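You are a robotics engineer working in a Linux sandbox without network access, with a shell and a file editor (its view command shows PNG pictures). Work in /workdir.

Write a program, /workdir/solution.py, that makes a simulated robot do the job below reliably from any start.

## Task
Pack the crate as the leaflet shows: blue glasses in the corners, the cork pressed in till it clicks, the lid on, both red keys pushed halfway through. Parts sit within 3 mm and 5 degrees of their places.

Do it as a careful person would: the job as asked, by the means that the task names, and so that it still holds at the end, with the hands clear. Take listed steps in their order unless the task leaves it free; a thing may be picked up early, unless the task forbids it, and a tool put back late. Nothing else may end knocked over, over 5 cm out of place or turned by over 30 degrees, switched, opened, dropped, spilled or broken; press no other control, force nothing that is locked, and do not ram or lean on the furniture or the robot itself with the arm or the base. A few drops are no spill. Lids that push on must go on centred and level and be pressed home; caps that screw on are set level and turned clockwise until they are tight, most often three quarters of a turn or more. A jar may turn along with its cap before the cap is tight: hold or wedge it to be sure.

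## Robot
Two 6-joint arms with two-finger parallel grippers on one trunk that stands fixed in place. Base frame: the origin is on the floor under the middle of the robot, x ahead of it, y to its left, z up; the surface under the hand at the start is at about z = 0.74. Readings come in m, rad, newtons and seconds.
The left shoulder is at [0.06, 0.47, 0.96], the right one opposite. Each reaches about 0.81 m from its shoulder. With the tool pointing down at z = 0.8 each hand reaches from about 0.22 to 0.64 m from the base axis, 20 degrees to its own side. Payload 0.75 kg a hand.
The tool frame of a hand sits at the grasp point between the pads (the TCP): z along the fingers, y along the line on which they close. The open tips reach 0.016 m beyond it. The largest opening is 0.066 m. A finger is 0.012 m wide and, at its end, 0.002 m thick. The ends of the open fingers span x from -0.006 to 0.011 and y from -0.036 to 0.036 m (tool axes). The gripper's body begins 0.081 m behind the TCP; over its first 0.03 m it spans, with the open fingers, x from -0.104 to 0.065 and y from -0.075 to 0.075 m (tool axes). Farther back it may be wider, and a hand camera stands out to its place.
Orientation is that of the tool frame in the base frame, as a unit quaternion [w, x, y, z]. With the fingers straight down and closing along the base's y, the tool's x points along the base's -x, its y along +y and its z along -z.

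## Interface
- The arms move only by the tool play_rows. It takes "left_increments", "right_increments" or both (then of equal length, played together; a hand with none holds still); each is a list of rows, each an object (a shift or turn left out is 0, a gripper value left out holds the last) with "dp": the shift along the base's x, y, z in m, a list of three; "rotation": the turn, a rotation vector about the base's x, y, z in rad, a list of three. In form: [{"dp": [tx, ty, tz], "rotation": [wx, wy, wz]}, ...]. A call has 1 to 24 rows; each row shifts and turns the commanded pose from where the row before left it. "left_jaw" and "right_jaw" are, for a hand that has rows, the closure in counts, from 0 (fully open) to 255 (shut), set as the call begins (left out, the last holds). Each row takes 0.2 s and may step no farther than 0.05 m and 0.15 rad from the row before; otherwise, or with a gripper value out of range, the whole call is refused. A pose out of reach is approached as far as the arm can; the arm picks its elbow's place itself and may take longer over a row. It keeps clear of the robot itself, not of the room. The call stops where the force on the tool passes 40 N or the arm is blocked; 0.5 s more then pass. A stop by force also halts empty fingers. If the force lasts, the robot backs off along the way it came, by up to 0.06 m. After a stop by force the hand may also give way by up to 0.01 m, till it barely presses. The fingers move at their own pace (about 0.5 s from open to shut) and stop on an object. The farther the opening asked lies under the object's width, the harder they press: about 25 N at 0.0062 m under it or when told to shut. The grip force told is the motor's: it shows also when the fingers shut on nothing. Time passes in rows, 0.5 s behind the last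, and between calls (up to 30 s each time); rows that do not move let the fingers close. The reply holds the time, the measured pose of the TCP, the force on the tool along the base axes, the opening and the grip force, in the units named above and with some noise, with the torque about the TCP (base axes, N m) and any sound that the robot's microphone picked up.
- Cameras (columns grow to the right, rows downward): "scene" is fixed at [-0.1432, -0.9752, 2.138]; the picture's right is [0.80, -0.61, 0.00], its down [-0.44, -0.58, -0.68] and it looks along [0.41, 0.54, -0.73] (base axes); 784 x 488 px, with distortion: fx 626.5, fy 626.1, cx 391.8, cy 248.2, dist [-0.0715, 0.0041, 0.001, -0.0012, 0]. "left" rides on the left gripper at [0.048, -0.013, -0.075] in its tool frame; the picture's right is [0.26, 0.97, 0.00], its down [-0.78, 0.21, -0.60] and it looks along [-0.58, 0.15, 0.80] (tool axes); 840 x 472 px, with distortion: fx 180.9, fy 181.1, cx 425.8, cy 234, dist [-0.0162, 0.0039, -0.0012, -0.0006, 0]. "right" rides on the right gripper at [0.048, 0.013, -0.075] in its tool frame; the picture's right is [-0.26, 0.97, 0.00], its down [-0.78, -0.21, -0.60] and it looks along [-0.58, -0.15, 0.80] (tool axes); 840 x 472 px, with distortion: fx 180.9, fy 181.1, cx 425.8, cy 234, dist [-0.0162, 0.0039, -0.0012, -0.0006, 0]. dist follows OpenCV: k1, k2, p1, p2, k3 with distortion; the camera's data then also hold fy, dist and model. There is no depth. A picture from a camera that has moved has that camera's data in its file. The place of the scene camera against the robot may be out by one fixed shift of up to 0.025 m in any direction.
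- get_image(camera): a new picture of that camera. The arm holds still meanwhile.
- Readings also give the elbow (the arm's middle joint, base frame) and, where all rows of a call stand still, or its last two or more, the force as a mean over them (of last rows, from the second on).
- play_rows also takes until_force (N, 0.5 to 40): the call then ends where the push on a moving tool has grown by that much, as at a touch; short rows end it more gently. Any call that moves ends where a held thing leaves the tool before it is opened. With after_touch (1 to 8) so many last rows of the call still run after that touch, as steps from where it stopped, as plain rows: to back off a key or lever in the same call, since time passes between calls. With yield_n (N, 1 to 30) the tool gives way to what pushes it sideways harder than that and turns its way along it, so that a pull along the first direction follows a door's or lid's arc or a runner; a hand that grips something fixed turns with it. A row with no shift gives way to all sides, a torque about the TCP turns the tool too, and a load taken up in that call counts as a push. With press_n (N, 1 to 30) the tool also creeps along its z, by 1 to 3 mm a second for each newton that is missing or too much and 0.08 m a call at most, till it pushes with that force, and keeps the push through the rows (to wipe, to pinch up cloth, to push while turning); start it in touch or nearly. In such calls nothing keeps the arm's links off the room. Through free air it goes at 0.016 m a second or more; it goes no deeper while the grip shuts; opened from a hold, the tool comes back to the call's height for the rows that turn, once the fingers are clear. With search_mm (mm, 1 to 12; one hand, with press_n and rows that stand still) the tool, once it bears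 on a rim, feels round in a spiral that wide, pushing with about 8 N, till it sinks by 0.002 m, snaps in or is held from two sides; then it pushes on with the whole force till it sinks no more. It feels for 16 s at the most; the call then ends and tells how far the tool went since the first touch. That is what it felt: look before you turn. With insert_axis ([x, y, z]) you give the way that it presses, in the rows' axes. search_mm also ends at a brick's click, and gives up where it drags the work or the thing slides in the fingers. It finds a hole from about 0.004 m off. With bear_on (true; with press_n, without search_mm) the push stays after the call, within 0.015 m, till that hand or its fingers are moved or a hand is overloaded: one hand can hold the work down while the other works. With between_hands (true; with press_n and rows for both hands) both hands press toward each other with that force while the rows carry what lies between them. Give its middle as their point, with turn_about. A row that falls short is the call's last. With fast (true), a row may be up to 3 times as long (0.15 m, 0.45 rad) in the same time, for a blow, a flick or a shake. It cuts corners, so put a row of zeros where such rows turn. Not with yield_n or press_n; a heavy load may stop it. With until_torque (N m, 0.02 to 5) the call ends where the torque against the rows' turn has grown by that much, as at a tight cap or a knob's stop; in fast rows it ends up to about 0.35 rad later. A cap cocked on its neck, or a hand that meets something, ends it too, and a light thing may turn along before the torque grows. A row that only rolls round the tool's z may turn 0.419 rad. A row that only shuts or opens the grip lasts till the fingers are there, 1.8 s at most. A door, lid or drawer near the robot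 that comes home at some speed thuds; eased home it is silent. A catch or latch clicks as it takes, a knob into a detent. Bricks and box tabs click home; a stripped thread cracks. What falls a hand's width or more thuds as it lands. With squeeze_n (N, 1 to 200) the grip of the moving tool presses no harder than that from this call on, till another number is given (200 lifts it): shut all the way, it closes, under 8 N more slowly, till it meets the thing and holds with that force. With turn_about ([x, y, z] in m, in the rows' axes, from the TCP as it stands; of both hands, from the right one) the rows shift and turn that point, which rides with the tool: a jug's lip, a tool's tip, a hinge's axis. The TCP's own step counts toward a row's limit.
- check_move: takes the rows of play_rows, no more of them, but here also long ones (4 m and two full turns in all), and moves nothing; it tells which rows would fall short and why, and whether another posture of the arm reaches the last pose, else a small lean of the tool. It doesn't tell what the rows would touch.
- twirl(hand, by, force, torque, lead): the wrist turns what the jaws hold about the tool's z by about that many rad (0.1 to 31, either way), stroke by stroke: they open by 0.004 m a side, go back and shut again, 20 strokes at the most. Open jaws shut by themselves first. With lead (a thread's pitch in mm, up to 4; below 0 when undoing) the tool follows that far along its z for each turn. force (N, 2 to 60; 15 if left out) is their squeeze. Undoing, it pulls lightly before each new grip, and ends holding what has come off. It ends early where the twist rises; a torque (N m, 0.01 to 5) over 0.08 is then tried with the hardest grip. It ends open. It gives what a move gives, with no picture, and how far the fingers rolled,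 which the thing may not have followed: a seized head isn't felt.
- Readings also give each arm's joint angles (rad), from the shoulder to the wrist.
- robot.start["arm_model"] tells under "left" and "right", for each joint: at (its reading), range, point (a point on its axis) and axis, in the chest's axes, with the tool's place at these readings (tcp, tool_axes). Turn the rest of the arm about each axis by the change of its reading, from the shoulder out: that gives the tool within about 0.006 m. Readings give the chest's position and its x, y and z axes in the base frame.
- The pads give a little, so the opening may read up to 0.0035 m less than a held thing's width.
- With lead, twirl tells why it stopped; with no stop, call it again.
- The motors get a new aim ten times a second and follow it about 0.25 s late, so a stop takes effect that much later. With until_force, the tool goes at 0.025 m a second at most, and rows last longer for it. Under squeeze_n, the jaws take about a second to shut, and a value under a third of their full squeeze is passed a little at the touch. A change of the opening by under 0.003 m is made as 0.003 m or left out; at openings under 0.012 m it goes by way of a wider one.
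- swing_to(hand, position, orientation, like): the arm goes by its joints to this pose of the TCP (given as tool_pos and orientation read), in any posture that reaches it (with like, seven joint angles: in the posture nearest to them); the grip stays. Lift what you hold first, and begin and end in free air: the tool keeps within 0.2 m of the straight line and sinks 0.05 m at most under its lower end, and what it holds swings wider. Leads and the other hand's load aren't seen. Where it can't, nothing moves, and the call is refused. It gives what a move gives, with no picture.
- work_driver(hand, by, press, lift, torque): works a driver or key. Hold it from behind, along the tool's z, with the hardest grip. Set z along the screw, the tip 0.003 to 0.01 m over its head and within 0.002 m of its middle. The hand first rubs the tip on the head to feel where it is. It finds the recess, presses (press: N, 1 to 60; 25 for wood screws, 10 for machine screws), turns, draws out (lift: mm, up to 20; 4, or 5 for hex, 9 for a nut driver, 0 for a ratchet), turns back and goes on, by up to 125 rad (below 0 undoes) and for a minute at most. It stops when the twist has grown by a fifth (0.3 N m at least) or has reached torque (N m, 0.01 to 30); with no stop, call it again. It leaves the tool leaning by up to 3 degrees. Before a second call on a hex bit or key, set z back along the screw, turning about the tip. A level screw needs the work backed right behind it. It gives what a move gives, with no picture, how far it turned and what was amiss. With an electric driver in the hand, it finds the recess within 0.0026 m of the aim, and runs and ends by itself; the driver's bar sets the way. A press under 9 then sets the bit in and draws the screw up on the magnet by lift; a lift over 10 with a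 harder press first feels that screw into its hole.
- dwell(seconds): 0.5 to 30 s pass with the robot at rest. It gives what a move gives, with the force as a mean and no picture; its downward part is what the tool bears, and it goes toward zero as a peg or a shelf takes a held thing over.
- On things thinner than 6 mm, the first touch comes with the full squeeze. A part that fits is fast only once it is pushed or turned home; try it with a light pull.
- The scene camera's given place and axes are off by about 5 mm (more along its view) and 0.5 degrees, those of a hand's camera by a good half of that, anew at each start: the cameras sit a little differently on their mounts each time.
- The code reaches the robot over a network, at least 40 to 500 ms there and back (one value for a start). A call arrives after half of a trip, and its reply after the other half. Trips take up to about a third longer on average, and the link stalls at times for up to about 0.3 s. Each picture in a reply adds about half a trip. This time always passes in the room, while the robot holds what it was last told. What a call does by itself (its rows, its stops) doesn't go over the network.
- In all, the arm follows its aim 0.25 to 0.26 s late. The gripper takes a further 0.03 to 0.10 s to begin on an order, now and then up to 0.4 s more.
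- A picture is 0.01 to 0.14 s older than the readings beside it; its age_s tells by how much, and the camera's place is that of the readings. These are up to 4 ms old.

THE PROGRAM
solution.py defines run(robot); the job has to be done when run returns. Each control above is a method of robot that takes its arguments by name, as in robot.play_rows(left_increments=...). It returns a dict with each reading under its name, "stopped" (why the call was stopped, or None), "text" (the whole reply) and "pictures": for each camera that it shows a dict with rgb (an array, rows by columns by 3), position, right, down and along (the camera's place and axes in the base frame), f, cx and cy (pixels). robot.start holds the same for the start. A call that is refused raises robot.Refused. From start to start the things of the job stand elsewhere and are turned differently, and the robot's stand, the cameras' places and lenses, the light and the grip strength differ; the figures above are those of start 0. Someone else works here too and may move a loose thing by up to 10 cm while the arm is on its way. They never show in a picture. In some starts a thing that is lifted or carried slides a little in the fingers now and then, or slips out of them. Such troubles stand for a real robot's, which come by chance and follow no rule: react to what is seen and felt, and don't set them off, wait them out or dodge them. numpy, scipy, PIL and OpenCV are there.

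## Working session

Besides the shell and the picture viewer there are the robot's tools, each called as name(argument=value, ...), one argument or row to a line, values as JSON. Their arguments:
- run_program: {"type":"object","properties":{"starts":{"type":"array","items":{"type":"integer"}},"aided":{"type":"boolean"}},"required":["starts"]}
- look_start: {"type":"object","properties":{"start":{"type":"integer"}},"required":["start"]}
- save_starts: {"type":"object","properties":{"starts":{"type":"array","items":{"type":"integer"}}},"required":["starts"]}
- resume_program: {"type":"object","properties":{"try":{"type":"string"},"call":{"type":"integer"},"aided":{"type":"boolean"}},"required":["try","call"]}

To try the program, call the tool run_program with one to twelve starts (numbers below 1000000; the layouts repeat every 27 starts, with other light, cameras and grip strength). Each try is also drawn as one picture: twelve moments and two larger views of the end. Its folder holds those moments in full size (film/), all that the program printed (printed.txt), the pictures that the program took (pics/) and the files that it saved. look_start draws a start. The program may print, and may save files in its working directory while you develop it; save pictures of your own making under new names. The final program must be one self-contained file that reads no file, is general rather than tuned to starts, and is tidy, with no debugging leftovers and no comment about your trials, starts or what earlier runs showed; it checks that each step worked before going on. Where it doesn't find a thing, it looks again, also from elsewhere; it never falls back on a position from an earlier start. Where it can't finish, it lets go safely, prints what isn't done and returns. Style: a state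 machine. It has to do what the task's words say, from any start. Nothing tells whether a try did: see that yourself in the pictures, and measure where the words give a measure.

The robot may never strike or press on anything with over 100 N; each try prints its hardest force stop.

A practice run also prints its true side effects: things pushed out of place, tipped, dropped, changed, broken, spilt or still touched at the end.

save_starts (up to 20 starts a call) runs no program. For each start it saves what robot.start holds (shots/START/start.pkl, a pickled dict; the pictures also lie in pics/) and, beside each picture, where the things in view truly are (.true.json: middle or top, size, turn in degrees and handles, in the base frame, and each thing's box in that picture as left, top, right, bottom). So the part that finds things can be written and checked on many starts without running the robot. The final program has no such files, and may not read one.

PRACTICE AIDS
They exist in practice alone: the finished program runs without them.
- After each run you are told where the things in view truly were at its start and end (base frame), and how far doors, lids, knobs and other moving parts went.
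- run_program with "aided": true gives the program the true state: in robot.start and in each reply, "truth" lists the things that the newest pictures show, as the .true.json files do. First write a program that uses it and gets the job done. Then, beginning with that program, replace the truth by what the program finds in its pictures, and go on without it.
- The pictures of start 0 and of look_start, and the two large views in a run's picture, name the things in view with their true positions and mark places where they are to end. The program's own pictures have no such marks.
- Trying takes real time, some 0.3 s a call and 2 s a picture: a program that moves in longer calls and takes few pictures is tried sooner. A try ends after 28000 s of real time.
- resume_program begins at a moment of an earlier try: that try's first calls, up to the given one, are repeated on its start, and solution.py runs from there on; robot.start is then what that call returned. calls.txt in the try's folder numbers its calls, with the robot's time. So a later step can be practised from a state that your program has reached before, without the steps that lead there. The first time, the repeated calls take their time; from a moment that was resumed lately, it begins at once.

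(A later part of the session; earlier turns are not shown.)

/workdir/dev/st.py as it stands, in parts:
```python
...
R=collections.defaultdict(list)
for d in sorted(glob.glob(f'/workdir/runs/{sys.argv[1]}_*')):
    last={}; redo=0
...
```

run_program(
  starts=[300,301,302,303,304,305,306,307,308,309,310],
)

```text
start 300: the program ran to its end; ended at 1300 s after 671 calls; force stops 0; side effects: none; picture: runs/026_start300/film.png
truly, at the start (base frame, m): plywood crate middle [0.489, 0.025, 0.798], turned -89.0 degrees; crate lid middle [0.735, -0.201, 0.757], turned -111.0 degrees; card divider middle [0.518, 0.294, 0.769], turned -91.0 degrees; card divider middle [0.552, 0.293, 0.769], turned -91.0 degrees; card divider middle [0.586, 0.293, 0.769], turned -91.0 degrees; card divider middle [0.62, 0.292, 0.769], turned -91.0 degrees; green flask middle [0.449, 0.419, 0.774], turned -147.0 degrees; red lid key middle [0.487, 0.278, 0.756], turned -113.0 degrees; red lid key middle [0.637, 0.115, 0.748], turned 107.0 degrees; blue cordial glass middle [0.538, -0.141, 0.779], turned 91.0 degrees; blue cordial glass middle [0.539, -0.207, 0.779], turned 91.0 degrees; blue cordial glass middle [0.54, -0.273, 0.779], turned 91.0 degrees; blue cordial glass middle [0.541, -0.339, 0.779], turned 91.0 degrees; orange cordial glass middle [0.472, -0.142, 0.779], turned 91.0 degrees; orange cordial glass middle [0.473, -0.208, 0.779], turned 91.0 degrees; orange cordial glass middle [0.474, -0.274, 0.779], turned 91.0 degrees
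truly, at the end (base frame, m): plywood crate middle [0.314, -0.002, 0.798], turned -90.0 degrees; crate lid middle [0.314, -0.002, 0.839], turned -90.0 degrees; card divider middle [0.313, -0.03, 0.769], turned 0.0 degrees; red lid key middle [0.314, -0.098, 0.838], turned 89.0 degrees; red lid key middle [0.315, 0.092, 0.838], turned -90.0 degrees; blue cordial glass middle [0.369, 0.052, 0.783], turned 166.0 degrees; blue cordial glass middle [0.259, 0.054, 0.783], turned -104.0 degrees; blue cordial glass middle [0.369, -0.058, 0.783], turned -179.0 degrees; striped cloth middle [0.477, -0.515, 0.761], its own corners [[0.583, -0.501, 0.753], [0.55, -0.593, 0.741], [0.472, -0.566, 0.788], [0.414, -0.419, 0.741]], 25% lying open; teal t-shirt middle [0.503, 0.589, 0.772], its own corners (two of the hem, then the upper outer ends) [[0.424, 0.585, 0.741], [0.496, 0.593, 0.741], [0.552, 0.491, 0.741], [0.448, 0.666, 0.741]], the middle of its top edge [0.587, 0.567, 0.745], 20% lying open; divider stand middle [0.529, 0.294, 0.751], turned -91.0 degrees; glass tray middle [0.507, -0.24, 0.746], turned -89.0 degrees

start 301: the program ran to its end; ended at 1179 s after 654 calls; force stops 0; side effects: none; picture: runs/026_start301/film.png
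truly, at the start (base frame, m): plywood crate middle [0.462, 0.039, 0.798], turned -87.0 degrees; crate lid middle [0.719, -0.206, 0.757], turned -96.0 degrees; card divider middle [0.527, 0.291, 0.769], turned -98.0 degrees; card divider middle [0.56, 0.286, 0.769], turned -98.0 degrees; card divider middle [0.594, 0.282, 0.769], turned -98.0 degrees; card divider middle [0.628, 0.277, 0.769], turned -98.0 degrees; green flask middle [0.376, 0.331, 0.769], turned -84.0 degrees; red lid key middle [0.435, 0.207, 0.756], turned 83.0 degrees; red lid key middle [0.304, 0.217, 0.748], turned 145.0 degrees; blue cordial glass middle [0.543, -0.122, 0.779], turned 89.0 degrees; blue cordial glass middle [0.542, -0.188, 0.779], turned 89.0 degrees; blue cordial glass middle [0.54, -0.254, 0.779], turned 89.0 degrees; blue cordial glass middle [0.539, -0.32, 0.779], turned 89.0 degrees; orange cordial glass middle [0.477, -0.121, 0.779], turned 89.0 degrees; orange cordial glass middle [0.476, -0.187, 0.779], turned 89.0 degrees; orange cordial glass middle [0.474, -0.253, 0.779], turned 89.0 degrees
truly, at the end (base frame, m): plywood crate middle [0.31, 0.0, 0.798], turned -89.0 degrees; crate lid middle [0.31, 0.001, 0.839], turned -89.0 degrees; card divider middle [0.31, -0.027, 0.769], turned 1.0 degrees; red lid key middle [0.312, -0.093, 0.838], turned 91.0 degrees; red lid key middle [0.308, 0.094, 0.838], turned 92.0 degrees; striped cloth middle [0.477, -0.515, 0.761], its own corners [[0.583, -0.501, 0.753], [0.55, -0.593, 0.741], [0.472, -0.566, 0.788], [0.414, -0.419, 0.741]], 25% lying open; teal t-shirt middle [0.503, 0.589, 0.772], its own corners (two of the hem, then the upper outer ends) [[0.424, 0.585, 0.741], [0.496, 0.593, 0.741], [0.552, 0.491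, 0.741], [0.448, 0.666, 0.741]], the middle of its top edge [0.587, 0.566, 0.745], 20% lying open; divider stand middle [0.518, 0.295, 0.751], turned -99.0 degrees; glass tray middle [0.508, -0.221, 0.746], turned -91.0 degrees
trouble: the crate has been moved

start 302: the program ran to its end; ended at 1121 s after 653 calls; force stops 0; side effects: none; picture: runs/026_start302/film.png
truly, at the start (base frame, m): plywood crate middle [0.491, 0.024, 0.798], turned -87.0 degrees; crate lid middle [0.702, -0.256, 0.757], turned -89.0 degrees; card divider middle [0.528, 0.31, 0.769], turned -90.0 degrees; card divider middle [0.562, 0.31, 0.769], turned -90.0 degrees; card divider middle [0.596, 0.31, 0.769], turned -90.0 degrees; card divider middle [0.63, 0.31, 0.769], turned -90.0 degrees; green flask middle [0.449, 0.356, 0.777], turned 20.0 degrees; red lid key middle [0.372, 0.189, 0.748], turned 104.0 degrees; red lid key middle [0.63, 0.138, 0.748], turned 77.0 degrees; blue cordial glass middle [0.53, -0.153, 0.779], turned 94.0 degrees; blue cordial glass middle [0.535, -0.219, 0.779], turned 94.0 degrees; blue cordial glass middle [0.54, -0.285, 0.779], turned 94.0 degrees; blue cordial glass middle [0.545, -0.351, 0.779], turned 94.0 degrees; orange cordial glass middle [0.465, -0.158, 0.779], turned 94.0 degrees; orange cordial glass middle [0.469, -0.224, 0.779], turned 94.0 degrees; orange cordial glass middle [0.474, -0.29, 0.779], turned 94.0 degrees
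truly, at the end (base frame, m): plywood crate middle [0.311, 0.0, 0.798], turned -90.0 degrees; crate lid middle [0.312, 0.001, 0.839], turned -90.0 degrees; red lid key middle [0.311, -0.094, 0.838], turned 90.0 degrees; red lid key middle [0.312, 0.095, 0.838], turned 90.0 degrees; striped cloth middle [0.477, -0.515, 0.761], its own corners [[0.583, -0.501, 0.753], [0.55, -0.593, 0.741], [0.472, -0.566, 0.788], [0.414, -0.419, 0.741]], 25% lying open; teal t-shirt middle [0.503, 0.589, 0.772], its own corners (two of the hem, then the upper outer ends) [[0.424, 0.585, 0.741], [0.496, 0.593, 0.741], [0.552, 0.491, 0.741], [0.448, 0.666, 0.741]], the middle of its top edge [0.587, 0.566, 0.745], 20% lying open; divider stand middle [0.535, 0.311, 0.751], turned -90.0 degrees; glass tray middle [0.505, -0.255, 0.746], turned -86.0 degrees
trouble: the flask is not where it was

start 303: the program ran to its end; ended at 1472 s after 789 calls; force stops 0; side effects: none; picture: runs/026_start303/film.png
truly, at the start (base frame, m): plywood crate middle [0.559, 0.023, 0.798], turned -89.0 degrees; crate lid middle [0.762, -0.274, 0.757], turned -90.0 degrees; card divider middle [0.578, 0.26, 0.769], turned -90.0 degrees; card divider middle [0.612, 0.26, 0.769], turned -90.0 degrees; card divider middle [0.646, 0.26, 0.769], turned -90.0 degrees; card divider middle [0.68, 0.26, 0.769], turned -90.0 degrees; green flask middle [0.393, 0.305, 0.769], turned 68.0 degrees; red lid key middle [0.386, 0.128, 0.748], turned 34.0 degrees; red lid key middle [0.369, 0.231, 0.748], turned 152.0 degrees; blue cordial glass middle [0.588, -0.181, 0.779], turned 90.0 degrees; blue cordial glass middle [0.588, -0.247, 0.779], turned 90.0 degrees; blue cordial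 glass middle [0.588, -0.313, 0.779], turned 90.0 degrees; blue cordial glass middle [0.588, -0.379, 0.779], turned 90.0 degrees; orange cordial glass middle [0.522, -0.181, 0.779], turned 90.0 degrees; orange cordial glass middle [0.522, -0.247, 0.779], turned 90.0 degrees; orange cordial glass middle [0.522, -0.313, 0.779], turned 90.0 degrees
truly, at the end (base frame, m): plywood crate middle [0.312, -0.01, 0.798], turned -90.0 degrees; crate lid middle [0.313, -0.01, 0.839], turned -90.0 degrees; red lid key middle [0.313, -0.105, 0.838], turned 90.0 degrees; red lid key middle [0.312, 0.084, 0.838], turned 91.0 degrees; blue cordial glass middle [0.368, -0.065, 0.783], turned 180.0 degrees; teal t-shirt middle [0.553, 0.539, 0.772], its own corners (two of the hem, then the upper outer ends) [[0.474, 0.535, 0.741], [0.546, 0.543, 0.741], [0.602, 0.441, 0.741], [0.498, 0.616, 0.741]], the middle of its top edge [0.637, 0.516, 0.745], 20% lying open; striped cloth middle [0.527, -0.565, 0.761], its own corners [[0.633, -0.551, 0.753], [0.6, -0.643, 0.741], [0.522, -0.616, 0.788], [0.464, -0.469, 0.741]], 25% lying open; glass tray middle [0.555, -0.28, 0.746], turned -90.0 degrees; divider stand middle [0.59, 0.261, 0.751], turned -89.0 degrees

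start 304: the program ran to its end; ended at 1783 s after 835 calls; force stops 0; side effects: none; picture: runs/026_start304/film.png
truly, at the start (base frame, m): plywood crate middle [0.507, -0.028, 0.798], turned -95.0 degrees; crate lid middle [0.703, -0.342, 0.757], turned -86.0 degrees; card divider middle [0.528, 0.21, 0.769], turned -90.0 degrees; card divider middle [0.562, 0.21, 0.769], turned -90.0 degrees; card divider middle [0.596, 0.21, 0.769], turned -90.0 degrees; card divider middle [0.63, 0.21, 0.769], turned -90.0 degrees; green flask middle [0.52, 0.338, 0.773], turned -83.0 degrees; red lid key middle [0.327, 0.081, 0.748], turned 123.0 degrees; red lid key middle [0.691, 0.355, 0.748], turned -1.0 degrees; blue cordial glass middle [0.531, -0.222, 0.779], turned 94.0 degrees; blue cordial glass middle [0.535, -0.288, 0.779], turned 94.0 degrees; blue cordial glass middle [0.54, -0.354, 0.779], turned 94.0 degrees; blue cordial glass middle [0.544, -0.419, 0.779], turned 94.0 degrees; orange cordial glass middle [0.465, -0.226, 0.779], turned 94.0 degrees; orange cordial glass middle [0.47, -0.292, 0.779], turned 94.0 degrees; orange cordial glass middle [0.474, -0.358, 0.779], turned 94.0 degrees
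truly, at the end (base frame, m): plywood crate middle [0.316, -0.014, 0.798], turned -89.0 degrees; crate lid middle [0.317, -0.013, 0.839], turned -90.0 degrees; card divider middle [0.317, -0.041, 0.769], turned 1.0 degrees; red lid key middle [0.318, -0.109, 0.838], turned 90.0 degrees; red lid key middle [0.316, 0.081, 0.838], turned 90.0 degrees; teal t-shirt middle [0.503, 0.489, 0.772], its own corners (two of the hem, then the upper outer ends) [[0.424, 0.485, 0.741], [0.496, 0.493, 0.741], [0.552, 0.391, 0.741], [0.448, 0.566, 0.741]], the middle of its top edge [0.587, 0.466, 0.745], 20% lying open; striped cloth middle [0.476, -0.616, 0.761], its own corners [[0.583, -0.601, 0.753], [0.55, -0.693, 0.741], [0.47, -0.667, 0.786], [0.415, -0.517, 0.741]], 25% lying open; glass tray middle [0.505, -0.323, 0.746], turned -86.0 degrees; divider stand middle [0.533, 0.21, 0.751], turned -90.0 degrees
trouble: no orange glass is in sight
trouble: the right arm was stopped: stopped in row 5 (right hand): the held thing left the tool; the commanded pose is now the measured one

start 305: the program ran to its end; ended at 1155 s after 639 calls; force stops 0; side effects: none; picture: runs/026_start305/film.png
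truly, at the start (base frame, m): plywood crate middle [0.464, 0.066, 0.798], turned -92.0 degrees; crate lid middle [0.714, -0.23, 0.757], turned -79.0 degrees; card divider middle [0.532, 0.297, 0.769], turned -92.0 degrees; card divider middle [0.566, 0.296, 0.769], turned -92.0 degrees; card divider middle [0.6, 0.296, 0.769], turned -92.0 degrees; card divider middle [0.634, 0.295, 0.769], turned -92.0 degrees; green flask middle [0.423, 0.391, 0.773], turned 162.0 degrees; red lid key middle [0.361, 0.302, 0.748], turned 149.0 degrees; red lid key middle [0.392, 0.212, 0.748], turned 141.0 degrees; blue cordial glass middle [0.537, -0.132, 0.779], turned 84.0 degrees; blue cordial glass middle [0.531, -0.197, 0.779], turned 84.0 degrees; blue cordial glass middle [0.524, -0.263, 0.779], turned 84.0 degrees; blue cordial glass middle [0.517, -0.329, 0.779], turned 84.0 degrees; orange cordial glass middle [0.472, -0.125, 0.779], turned 84.0 degrees; orange cordial glass middle [0.465, -0.191, 0.779], turned 84.0 degrees; orange cordial glass middle [0.458, -0.256, 0.779], turned 84.0 degrees
truly, at the end (base frame, m): plywood crate middle [0.311, 0.007, 0.798], turned -89.0 degrees; crate lid middle [0.311, 0.007, 0.839], turned -89.0 degrees; red lid key middle [0.312, -0.087, 0.838], turned -89.0 degrees; red lid key middle [0.31, 0.101, 0.838], turned -89.0 degrees; striped cloth middle [0.477, -0.515, 0.761], its own corners [[0.583, -0.501, 0.753], [0.55, -0.593, 0.741], [0.472, -0.566, 0.788], [0.414, -0.419, 0.741]], 25% lying open; teal t-shirt middle [0.503, 0.589, 0.772], its own corners (two of the hem, then the upper outer ends) [[0.424, 0.585, 0.741], [0.496, 0.593, 0.741], [0.552, 0.491, 0.741], [0.448, 0.666, 0.741]], the middle of its top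 edge [0.587, 0.566, 0.745], 20% lying open; divider stand middle [0.54, 0.297, 0.751], turned -92.0 degrees; glass tray middle [0.495, -0.227, 0.746], turned -96.0 degrees

start 306: the program ran to its end; ended at 1188 s after 679 calls; force stops 0; side effects: none; picture: runs/026_start306/film.png
truly, at the start (base frame, m): plywood crate middle [0.494, 0.046, 0.798], turned -91.0 degrees; crate lid middle [0.723, -0.243, 0.757], turned -81.0 degrees; card divider middle [0.528, 0.31, 0.769], turned -90.0 degrees; card divider middle [0.562, 0.31, 0.769], turned -90.0 degrees; card divider middle [0.596, 0.31, 0.769], turned -90.0 degrees; card divider middle [0.63, 0.31, 0.769], turned -90.0 degrees; green flask middle [0.288, 0.342, 0.769], turned -144.0 degrees; red lid key middle [0.513, 0.187, 0.753], turned -44.0 degrees; red lid key middle [0.35, 0.186, 0.748], turned 57.0 degrees; blue cordial glass middle [0.548, -0.117, 0.779], turned 87.0 degrees; blue cordial glass middle [0.544, -0.183, 0.779], turned 87.0 degrees; blue cordial glass middle [0.54, -0.249, 0.779], turned 87.0 degrees; blue cordial glass middle [0.536, -0.315, 0.779], turned 87.0 degrees; orange cordial glass middle [0.482, -0.113, 0.779], turned 87.0 degrees; orange cordial glass middle [0.478, -0.179, 0.779], turned 87.0 degrees; orange cordial glass middle [0.474, -0.245, 0.779], turned 87.0 degrees
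truly, at the end (base frame, m): plywood crate middle [0.316, -0.002, 0.798], turned -89.0 degrees; crate lid middle [0.315, -0.002, 0.839], turned -89.0 degrees; red lid key middle [0.314, 0.093, 0.838], turned 91.0 degrees; red lid key middle [0.317, -0.097, 0.838], turned 90.0 degrees; blue cordial glass middle [0.372, -0.057, 0.783], turned -93.0 degrees; blue cordial glass middle [0.262, -0.057, 0.783], turned -93.0 degrees; striped cloth middle [0.477, -0.515, 0.761], its own corners [[0.583, -0.501, 0.753], [0.55, -0.593, 0.741], [0.472, -0.566, 0.788], [0.414, -0.419, 0.741]], 25% lying open; teal t-shirt middle [0.503, 0.589, 0.772], its own corners (two of the hem, then the upper outer ends) [[0.424, 0.585, 0.741], [0.496, 0.593, 0.741], [0.552, 0.491, 0.741], [0.448, 0.666, 0.741]], the middle of its top edge [0.587, 0.566, 0.745], 20% lying open; divider stand middle [0.537, 0.31, 0.751], turned -90.0 degrees; glass tray middle [0.509, -0.214, 0.746], turned -93.0 degrees

start 307: the program ran to its end; ended at 1469 s after 741 calls; force stops 0; side effects: none; picture: runs/026_start307/film.png
truly, at the start (base frame, m): plywood crate middle [0.516, -0.056, 0.798], turned -87.0 degrees; crate lid middle [0.762, -0.309, 0.757], turned -93.0 degrees; card divider middle [0.561, 0.202, 0.769], turned -89.0 degrees; card divider middle [0.595, 0.203, 0.769], turned -89.0 degrees; card divider middle [0.629, 0.204, 0.769], turned -89.0 degrees; card divider middle [0.663, 0.204, 0.769], turned -89.0 degrees; green flask middle [0.468, 0.29, 0.777], turned -169.0 degrees; red lid key middle [0.591, 0.073, 0.746], turned 151.0 degrees; red lid key middle [0.649, 0.361, 0.748], turned 12.0 degrees; blue cordial glass middle [0.588, -0.231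, 0.779], turned 90.0 degrees; blue cordial glass middle [0.588, -0.297, 0.779], turned 90.0 degrees; blue cordial glass middle [0.588, -0.363, 0.779], turned 90.0 degrees; blue cordial glass middle [0.588, -0.429, 0.779], turned 90.0 degrees; orange cordial glass middle [0.522, -0.231, 0.779], turned 90.0 degrees; orange cordial glass middle [0.522, -0.297, 0.779], turned 90.0 degrees; orange cordial glass middle [0.522, -0.363, 0.779], turned 90.0 degrees
truly, at the end (base frame, m):

start 308: the program ran to its end; ended at 1227 s after 713 calls; force stops 0; side effects: none; picture: runs/026_start308/film.png
truly, at the start (base frame, m): plywood crate middle [0.503, 0.035, 0.798], turned -90.0 degrees; crate lid middle [0.707, -0.219, 0.757], turned -82.0 degrees; card divider middle [0.536, 0.308, 0.769], turned -90.0 degrees; card divider middle [0.57, 0.309, 0.769], turned -90.0 degrees; card divider middle [0.604, 0.309, 0.769], turned -90.0 degrees; card divider middle [0.638, 0.309, 0.769], turned -90.0 degrees; green flask middle [0.358, 0.333, 0.769], turned 123.0 degrees; red lid key middle [0.313, 0.204, 0.748], turned -144.0 degrees; red lid key middle [0.377, 0.085, 0.748], turned -96.0 degrees; blue cordial glass middle [0.538, -0.131, 0.779], turned 90.0 degrees; blue cordial glass middle [0.538, -0.197, 0.779], turned 90.0 degrees; blue cordial glass middle [0.538, -0.263, 0.779], turned 90.0 degrees; blue cordial glass middle [0.538, -0.329, 0.779], turned 90.0 degrees; orange cordial glass middle [0.472, -0.131, 0.779], turned 90.0 degrees; orange cordial glass middle [0.472, -0.197, 0.779], turned 90.0 degrees; orange cordial glass middle [0.472, -0.263, 0.779], turned 90.0 degrees
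truly, at the end (base frame, m): plywood crate middle [0.316, 0.003, 0.798], turned -89.0 degrees; crate lid middle [0.316, 0.003, 0.839], turned -89.0 degrees; red lid key middle [0.317, -0.091, 0.838], turned -89.0 degrees; red lid key middle [0.314, 0.098, 0.838], turned -89.0 degrees; blue cordial glass middle [0.369, 0.059, 0.783], turned 165.0 degrees; blue cordial glass middle [0.259, 0.057, 0.783], turned -105.0 degrees; striped cloth middle [0.477, -0.515, 0.761], its own corners [[0.583, -0.501, 0.753], [0.55, -0.593, 0.741], [0.472, -0.566, 0.788], [0.414, -0.419, 0.741]], 25% lying open; teal t-shirt middle [0.503, 0.589, 0.772], its own corners (two of the hem, then the upper outer ends) [[0.424, 0.585, 0.741], [0.496, 0.593, 0.741], [0.552, 0.491, 0.741], [0.448, 0.666, 0.741]], the middle of its top edge [0.587, 0.566, 0.745], 20% lying open; divider stand middle [0.543, 0.309, 0.751], turned -89.0 degrees; glass tray middle [0.505, -0.23, 0.746], turned -90.0 degrees
trouble: the right arm was stopped: stopped in row 7 (right hand): the held thing left the tool; the commanded pose is now the measured one

start 309: the program ran to its end; ended at 1326 s after 644 calls; force stops 0; side effects: none; picture: runs/026_start309/film.png
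truly, at the start (base frame, m): plywood crate middle [0.464, 0.073, 0.798], turned -89.0 degrees; crate lid middle [0.729, -0.173, 0.757], turned -112.0 degrees; card divider middle [0.533, 0.369, 0.769], turned -95.0 degrees; card divider middle [0.567, 0.366, 0.769], turned -95.0 degrees; card divider middle [0.6, 0.364, 0.769], turned -95.0 degrees; card divider middle [0.634, 0.361, 0.769], turned -95.0 degrees; green flask middle [0.432, 0.485, 0.773], turned 68.0 degrees; red lid key middle [0.607, 0.088, 0.748], turned -53.0 degrees; red lid key middle [0.426, 0.324, 0.753], turned -150.0 degrees; blue cordial glass middle [0.542, -0.091, 0.779], turned 87.0 degrees; blue cordial glass middle [0.538, -0.157, 0.779], turned 87.0 degrees; blue cordial glass middle [0.535, -0.223, 0.779], turned 87.0 degrees; blue cordial glass middle [0.531, -0.289, 0.779], turned 87.0 degrees; orange cordial glass middle [0.476, -0.087, 0.779], turned 87.0 degrees; orange cordial glass middle [0.472, -0.153, 0.779], turned 87.0 degrees; orange cordial glass middle [0.469, -0.219, 0.779], turned 87.0 degrees
truly, at the end (base frame, m): plywood crate middle [0.317, 0.001, 0.798], turned -89.0 degrees; crate lid middle [0.317, 0.001, 0.839], turned -90.0 degrees; red lid key middle [0.318, -0.094, 0.838], turned -90.0 degrees; red lid key middle [0.316, 0.095, 0.838], turned 91.0 degrees; striped cloth middle [0.477, -0.465, 0.761], its own corners [[0.583, -0.451, 0.753], [0.55, -0.543, 0.741], [0.472, -0.516, 0.788], [0.414, -0.369, 0.741]], 25% lying open; divider stand middle [0.543, 0.368, 0.751], turned -95.0 degrees; teal t-shirt middle [0.503, 0.639, 0.772], its own corners (two of the hem, then the upper outer ends) [[0.424, 0.635, 0.741], [0.496, 0.643, 0.741], [0.552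, 0.541, 0.741], [0.448, 0.716, 0.741]], the middle of its top edge [0.587, 0.616, 0.745], 20% lying open; glass tray middle [0.504, -0.188, 0.746], turned -93.0 degrees

start 310: the program ran to its end; ended at 1424 s after 756 calls; force stops 1, the hardest at 40 N; side effects: none; picture: runs/026_start310/film.png
truly, at the start (base frame, m): plywood crate middle [0.54, 0.0, 0.798], turned -90.0 degrees; crate lid middle [0.746, -0.294, 0.757], turned -91.0 degrees; card divider middle [0.571, 0.259, 0.769], turned -91.0 degrees; card divider middle [0.605, 0.258, 0.769], turned -91.0 degrees; card divider middle [0.639, 0.258, 0.769], turned -91.0 degrees; card divider middle [0.673, 0.257, 0.769], turned -91.0 degrees; green flask middle [0.487, 0.39, 0.773], turned 133.0 degrees; red lid key middle [0.663, 0.083, 0.748], turned 72.0 degrees; red lid key middle [0.378, 0.118, 0.748], turned 110.0 degrees; blue cordial glass middle [0.585, -0.175, 0.779], turned 90.0 degrees; blue cordial glass middle [0.586, -0.241, 0.779], turned 90.0 degrees; blue cordial glass middle [0.586, -0.307, 0.779], turned 90.0 degrees; blue cordial glass middle [0.587, -0.373, 0.779], turned 90.0 degrees; orange cordial glass middle [0.519, -0.175, 0.779], turned 90.0 degrees; orange cordial glass middle [0.52, -0.241, 0.779], turned 90.0 degrees; orange cordial glass middle [0.52, -0.307, 0.779], turned 90.0 degrees
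truly, at the end (base frame, m): plywood crate middle [0.315, 0.001, 0.798], turned -90.0 degrees; crate lid middle [0.314, 0.002, 0.839], turned -90.0 degrees; card divider middle [0.315, -0.026, 0.769], turned 0.0 degrees; red lid key middle [0.314, 0.096, 0.838], turned 90.0 degrees; red lid key middle [0.315, -0.094, 0.838], turned 90.0 degrees; blue cordial glass middle [0.37, -0.054, 0.783], turned 180.0 degrees; teal t-shirt middle [0.553, 0.539, 0.772], its own corners (two of the hem, then the upper outer ends) [[0.474, 0.535, 0.741], [0.546, 0.543, 0.741], [0.602, 0.441, 0.741], [0.498, 0.616, 0.741]], the middle of its top edge [0.637, 0.516, 0.745], 20% lying open; striped cloth middle [0.527, -0.565, 0.761], its own corners [[0.633, -0.551, 0.753], [0.6, -0.643, 0.741], [0.522, -0.616, 0.788], [0.464, -0.469, 0.741]], 25% lying open; glass tray middle [0.553, -0.274, 0.746], turned -90.0 degrees; divider stand middle [0.585, 0.257, 0.751], turned -92.0 degrees
trouble: the right arm was stopped: stopped in row 7 (right hand): the held thing left the tool; the commanded pose is now the measured one
trouble: the left arm was stopped: stopped in row 1 (left hand): the force on the tool passed its limit at 40 N (the readings are from after the stop); the commanded pose is now the measured one
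```

View /workdir/runs/026_start307/film.png

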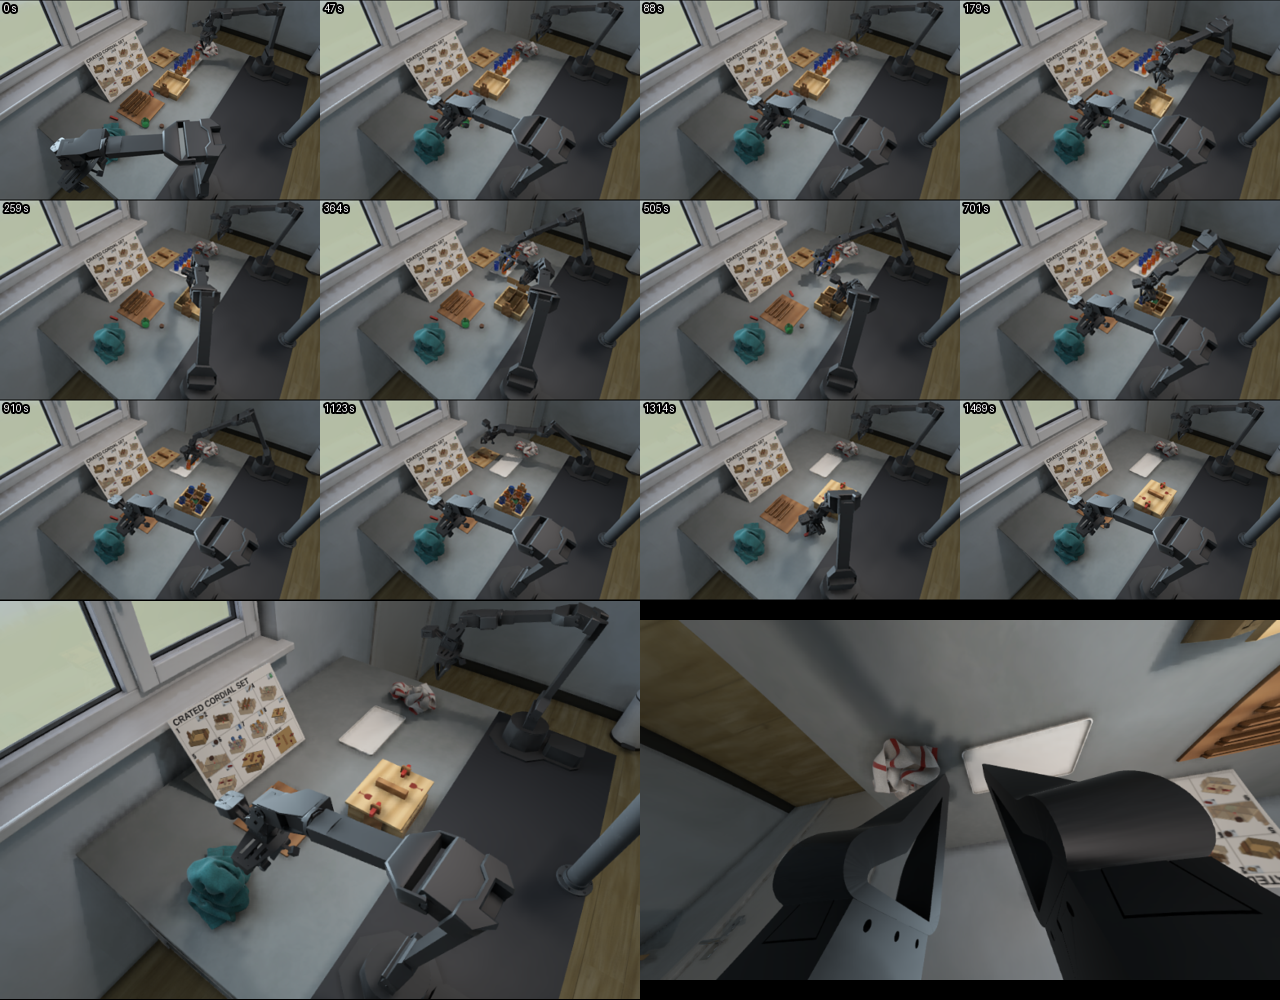

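```bash
cd /workdir; for s in 300 301 302 303 304 305 306 307 308 309 310; do echo "== $s: $(cat runs/026_start$s/printed.txt | cut -c1-110)"; done; ls runs/026_start307 runs/026_start307/film; ls runs/026_start307/pics | wc -l; tail -5 runs/026_start307/calls.txt; grep -n -i "stop\|force" runs/026_start310/calls.txt | head
```

```text
== 300: 
== 301: trouble: the crate has been moved
== 302: trouble: the flask is not where it was
== 303: 
== 304: trouble: no orange glass is in sight
trouble: the right arm was stopped: stopped in row 5 (right hand): the held thing left the tool; the commanded
== 305: 
== 306: 
== 307: 
== 308: trouble: the right arm was stopped: stopped in row 7 (right hand): the held thing left the tool; the commanded
== 309: 
== 310: trouble: the right arm was stopped: stopped in row 7 (right hand): the held thing left the tool; the commanded
trouble: the left arm was stopped: stopped in row 1 (left hand): the force on the tool passed its limit at 40 
runs/026_start307:
calls.txt
film
film.png
pics
printed.txt
solution.py

runs/026_start307/film:
00_0s.png
01_47s.png
02_88s.png
03_179s.png
04_259s.png
05_364s.png
06_505s.png
07_701s.png
08_910s.png
09_1123s.png
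10_1314s.png
11_1469s.png
370
737 1459.1 s play_rows
738 1461.9 s play_rows
739 1465.2 s play_rows
740 1465.5 s get_image
741 1469.2 s play_rows
```

```bash
cd /workdir; ls runs/026_start307/pics | head -6; ls runs/026_start307/pics | tail -4; python -c "
import json,glob
f=sorted(glob.glob('runs/026_start307/pics/*.json'))[-1]; print(f, open(f).read()[:700])"; cat dev/pics.py
```

```text
000_left.json
000_left.png
000_right.json
000_right.png
000_scene.json
000_scene.png
786_left.json
786_left.png
798_left.json
798_left.png
runs/026_start307/pics/798_left.json {"position": [0.5097, 0.2322, 0.9835], "right": [0.2452, 0.9692, -0.0224], "down": [0.6643, -0.1511, 0.7321], "along": [0.7061, -0.1945, -0.6808], "f": 180.9, "cx": 425.8, "cy": 234.0, "fy": 181.1, "dist": [-0.0162, 0.0039, -0.0012, -0.0006, 0], "model": "radial", "age_s": 0.048}
"""python pics.py run cols crop(x0,y0,x1,y1) scale n...  (n = picture count as in the log)"""
from lib import *
import sys
def picpath(d,n): return [p for p in sorted(glob.glob(d+'/pics/*.png'),key=lambda p:int(os.path.basename(p).split('_')[0])) if not os.path.basename(p).startswith('000')][n-1]
if __name__=='__main__':
    d=glob.glob('/workdir/runs/'+sys.argv[1])[-1]; c=eval(sys.argv[3]); ns=list(map(int,sys.argv[5:]))
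    grid('a',[zoom(loadview(picpath(d,n)).colour.clip(0,1)*255,*c,float(sys.argv[4]),.75,0) for n in ns],int(sys.argv[2]),[str(n) for n in ns])
```

```bash
cd /workdir; cat > dev/audit.py <<'E'
"""python audit.py RUN [starts]: sheet of the open packed crate (last look before the lid) per start"""
import sys,glob,os,json,numpy as np,cv2
def load(p):
    j=json.load(open(p[:-4]+'.json')); im=cv2.imread(p)
    R=np.array([j['right'],j['down'],j['along']]); c=R@(np.array([.315,0,.79])-j['position'])
    return im,(j['cx']+j['f']*c[0]/c[2],j['cy']+j['f']*c[1]/c[2]),c[2],j
def pics(d): return [p for p in sorted(glob.glob(d+'/pics/*.png'),key=lambda p:int(os.path.basename(p).split('_')[0])) if not os.path.basename(p).startswith('000')]
def crop(im,uv,z,w=420):
    h=int(181*.15/z); M=np.array([[w/2/h,0,w/2-uv[0]*w/2/h],[0,w/2/h,w*.42-uv[1]*w/2/h]]); return cv2.warpAffine(im,M,(w,int(w*.8)),flags=cv2.INTER_CUBIC)
if __name__=='__main__':
  tiles=[]
  for d in sorted(glob.glob(f'/workdir/runs/{sys.argv[1]}_*')):
    if sys.argv[2:] and d.split('start')[-1] not in sys.argv[2:]: continue
    best=None
    for p in pics(d)[::-1]:
        if 'left' not in p: continue
        im,uv,z,j=load(p)
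        if not(.15<z<.3 and abs(uv[0]-425)<90 and 100<uv[1]<300): continue
        t=crop(im,uv,z); hsv=cv2.cvtColor(t,cv2.COLOR_BGR2HSV)
        blue=((hsv[...,0]>100)&(hsv[...,0]<125)&(hsv[...,1]>110)&(hsv[...,2]>40)).mean(); green=((hsv[...,0]>45)&(hsv[...,0]<85)&(hsv[...,1]>90)&(hsv[...,2]>25)).mean()
        if blue>.03 and green>.001: best=t; break
    t=(255*(best/255.)**.75).astype(np.uint8) if best is not None else np.zeros((336,420,3),np.uint8)
    cv2.putText(t,d.split('start')[-1]+' '+os.path.basename(p),(5,18),0,.55,(255,255,255),2); tiles.append(t)
  while len(tiles)%4: tiles.append(tiles[0]*0)
  cv2.imwrite('/workdir/v/a.png',np.vstack([np.hstack(tiles[i:i+4]) for i in range(0,len(tiles),4)]))
E
python dev/audit.py 026
```

```text
(no output)
```

View /workdir/v/a.png

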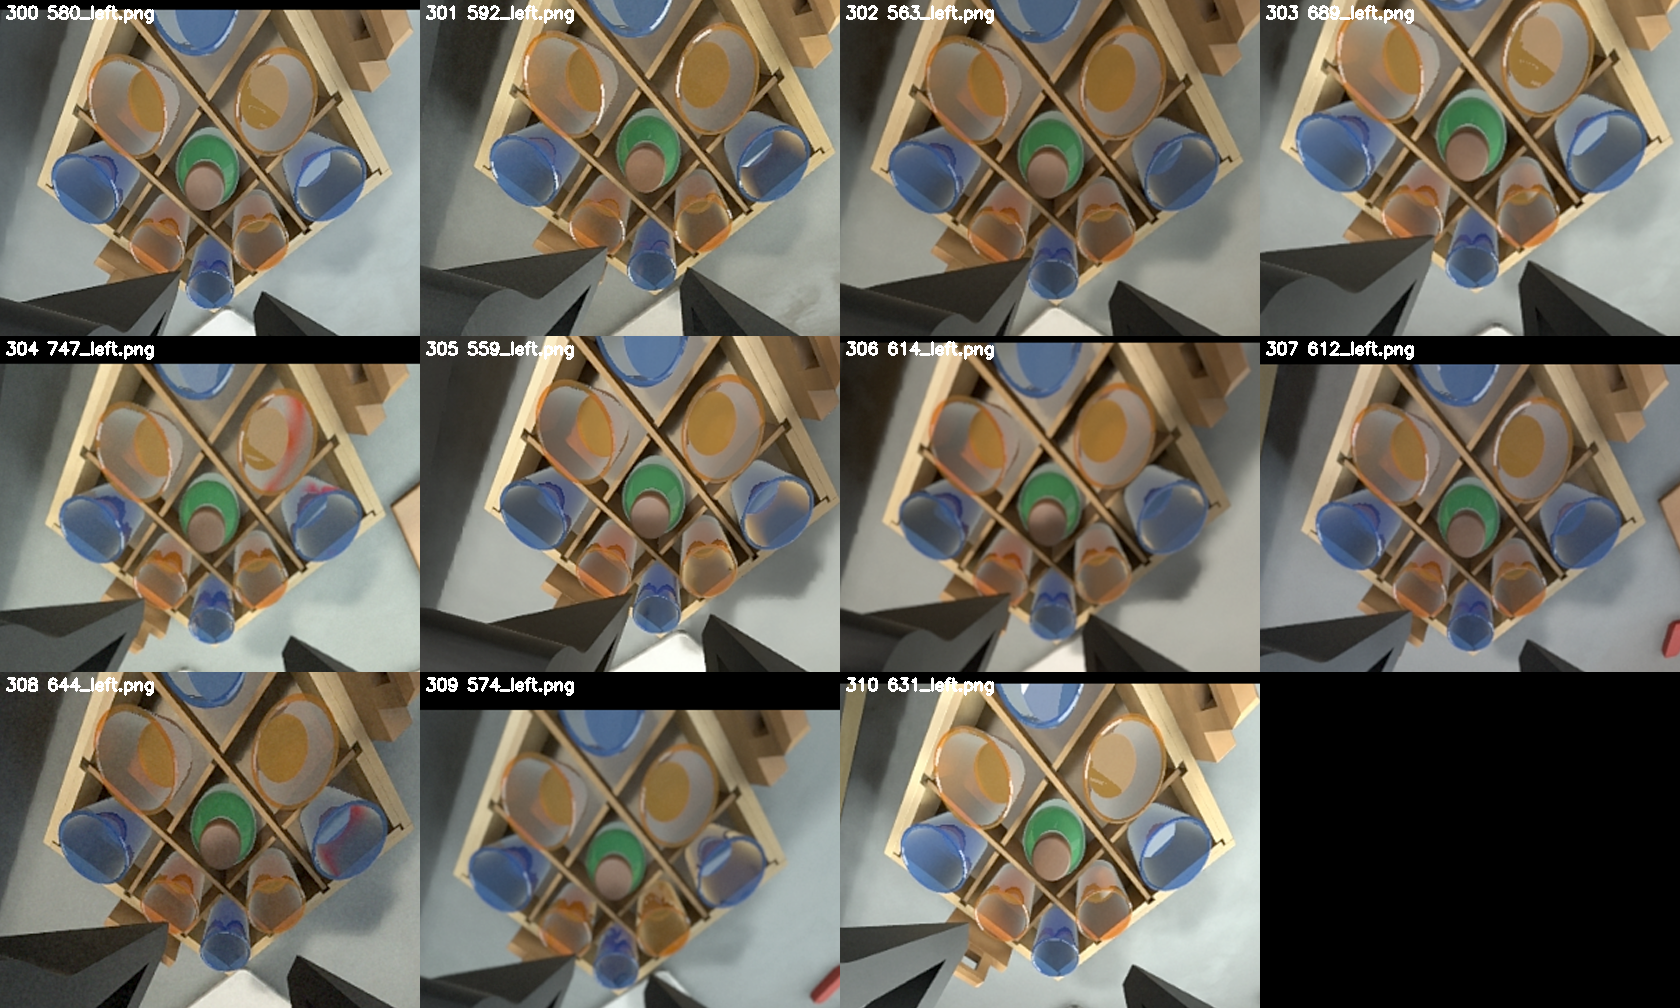

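```bash
cd /workdir/dev; cat > z1.py <<'E'
from audit import *
T=[]
for s,n in ((304,747),(308,644),(309,574)):
    P=pics(f'/workdir/runs/026_start{s}'); i=[k for k,p in enumerate(P) if os.path.basename(p).startswith(f'{n}_')][0]
    row=[]
    for p in (P[i-2],P[i-1],P[i]):
        im,uv,z,j=load(p); t=crop(im,uv,z,540); t=(255*(t/255.)**.75).astype(np.uint8); cv2.putText(t,f'{s} '+os.path.basename(p),(5,18),0,.55,(255,255,255),2); row.append(t)
    T.append(np.hstack(row))
cv2.imwrite('/workdir/v/a.png',np.vstack(T))
E
python z1.py
```

```text
(no output)
```

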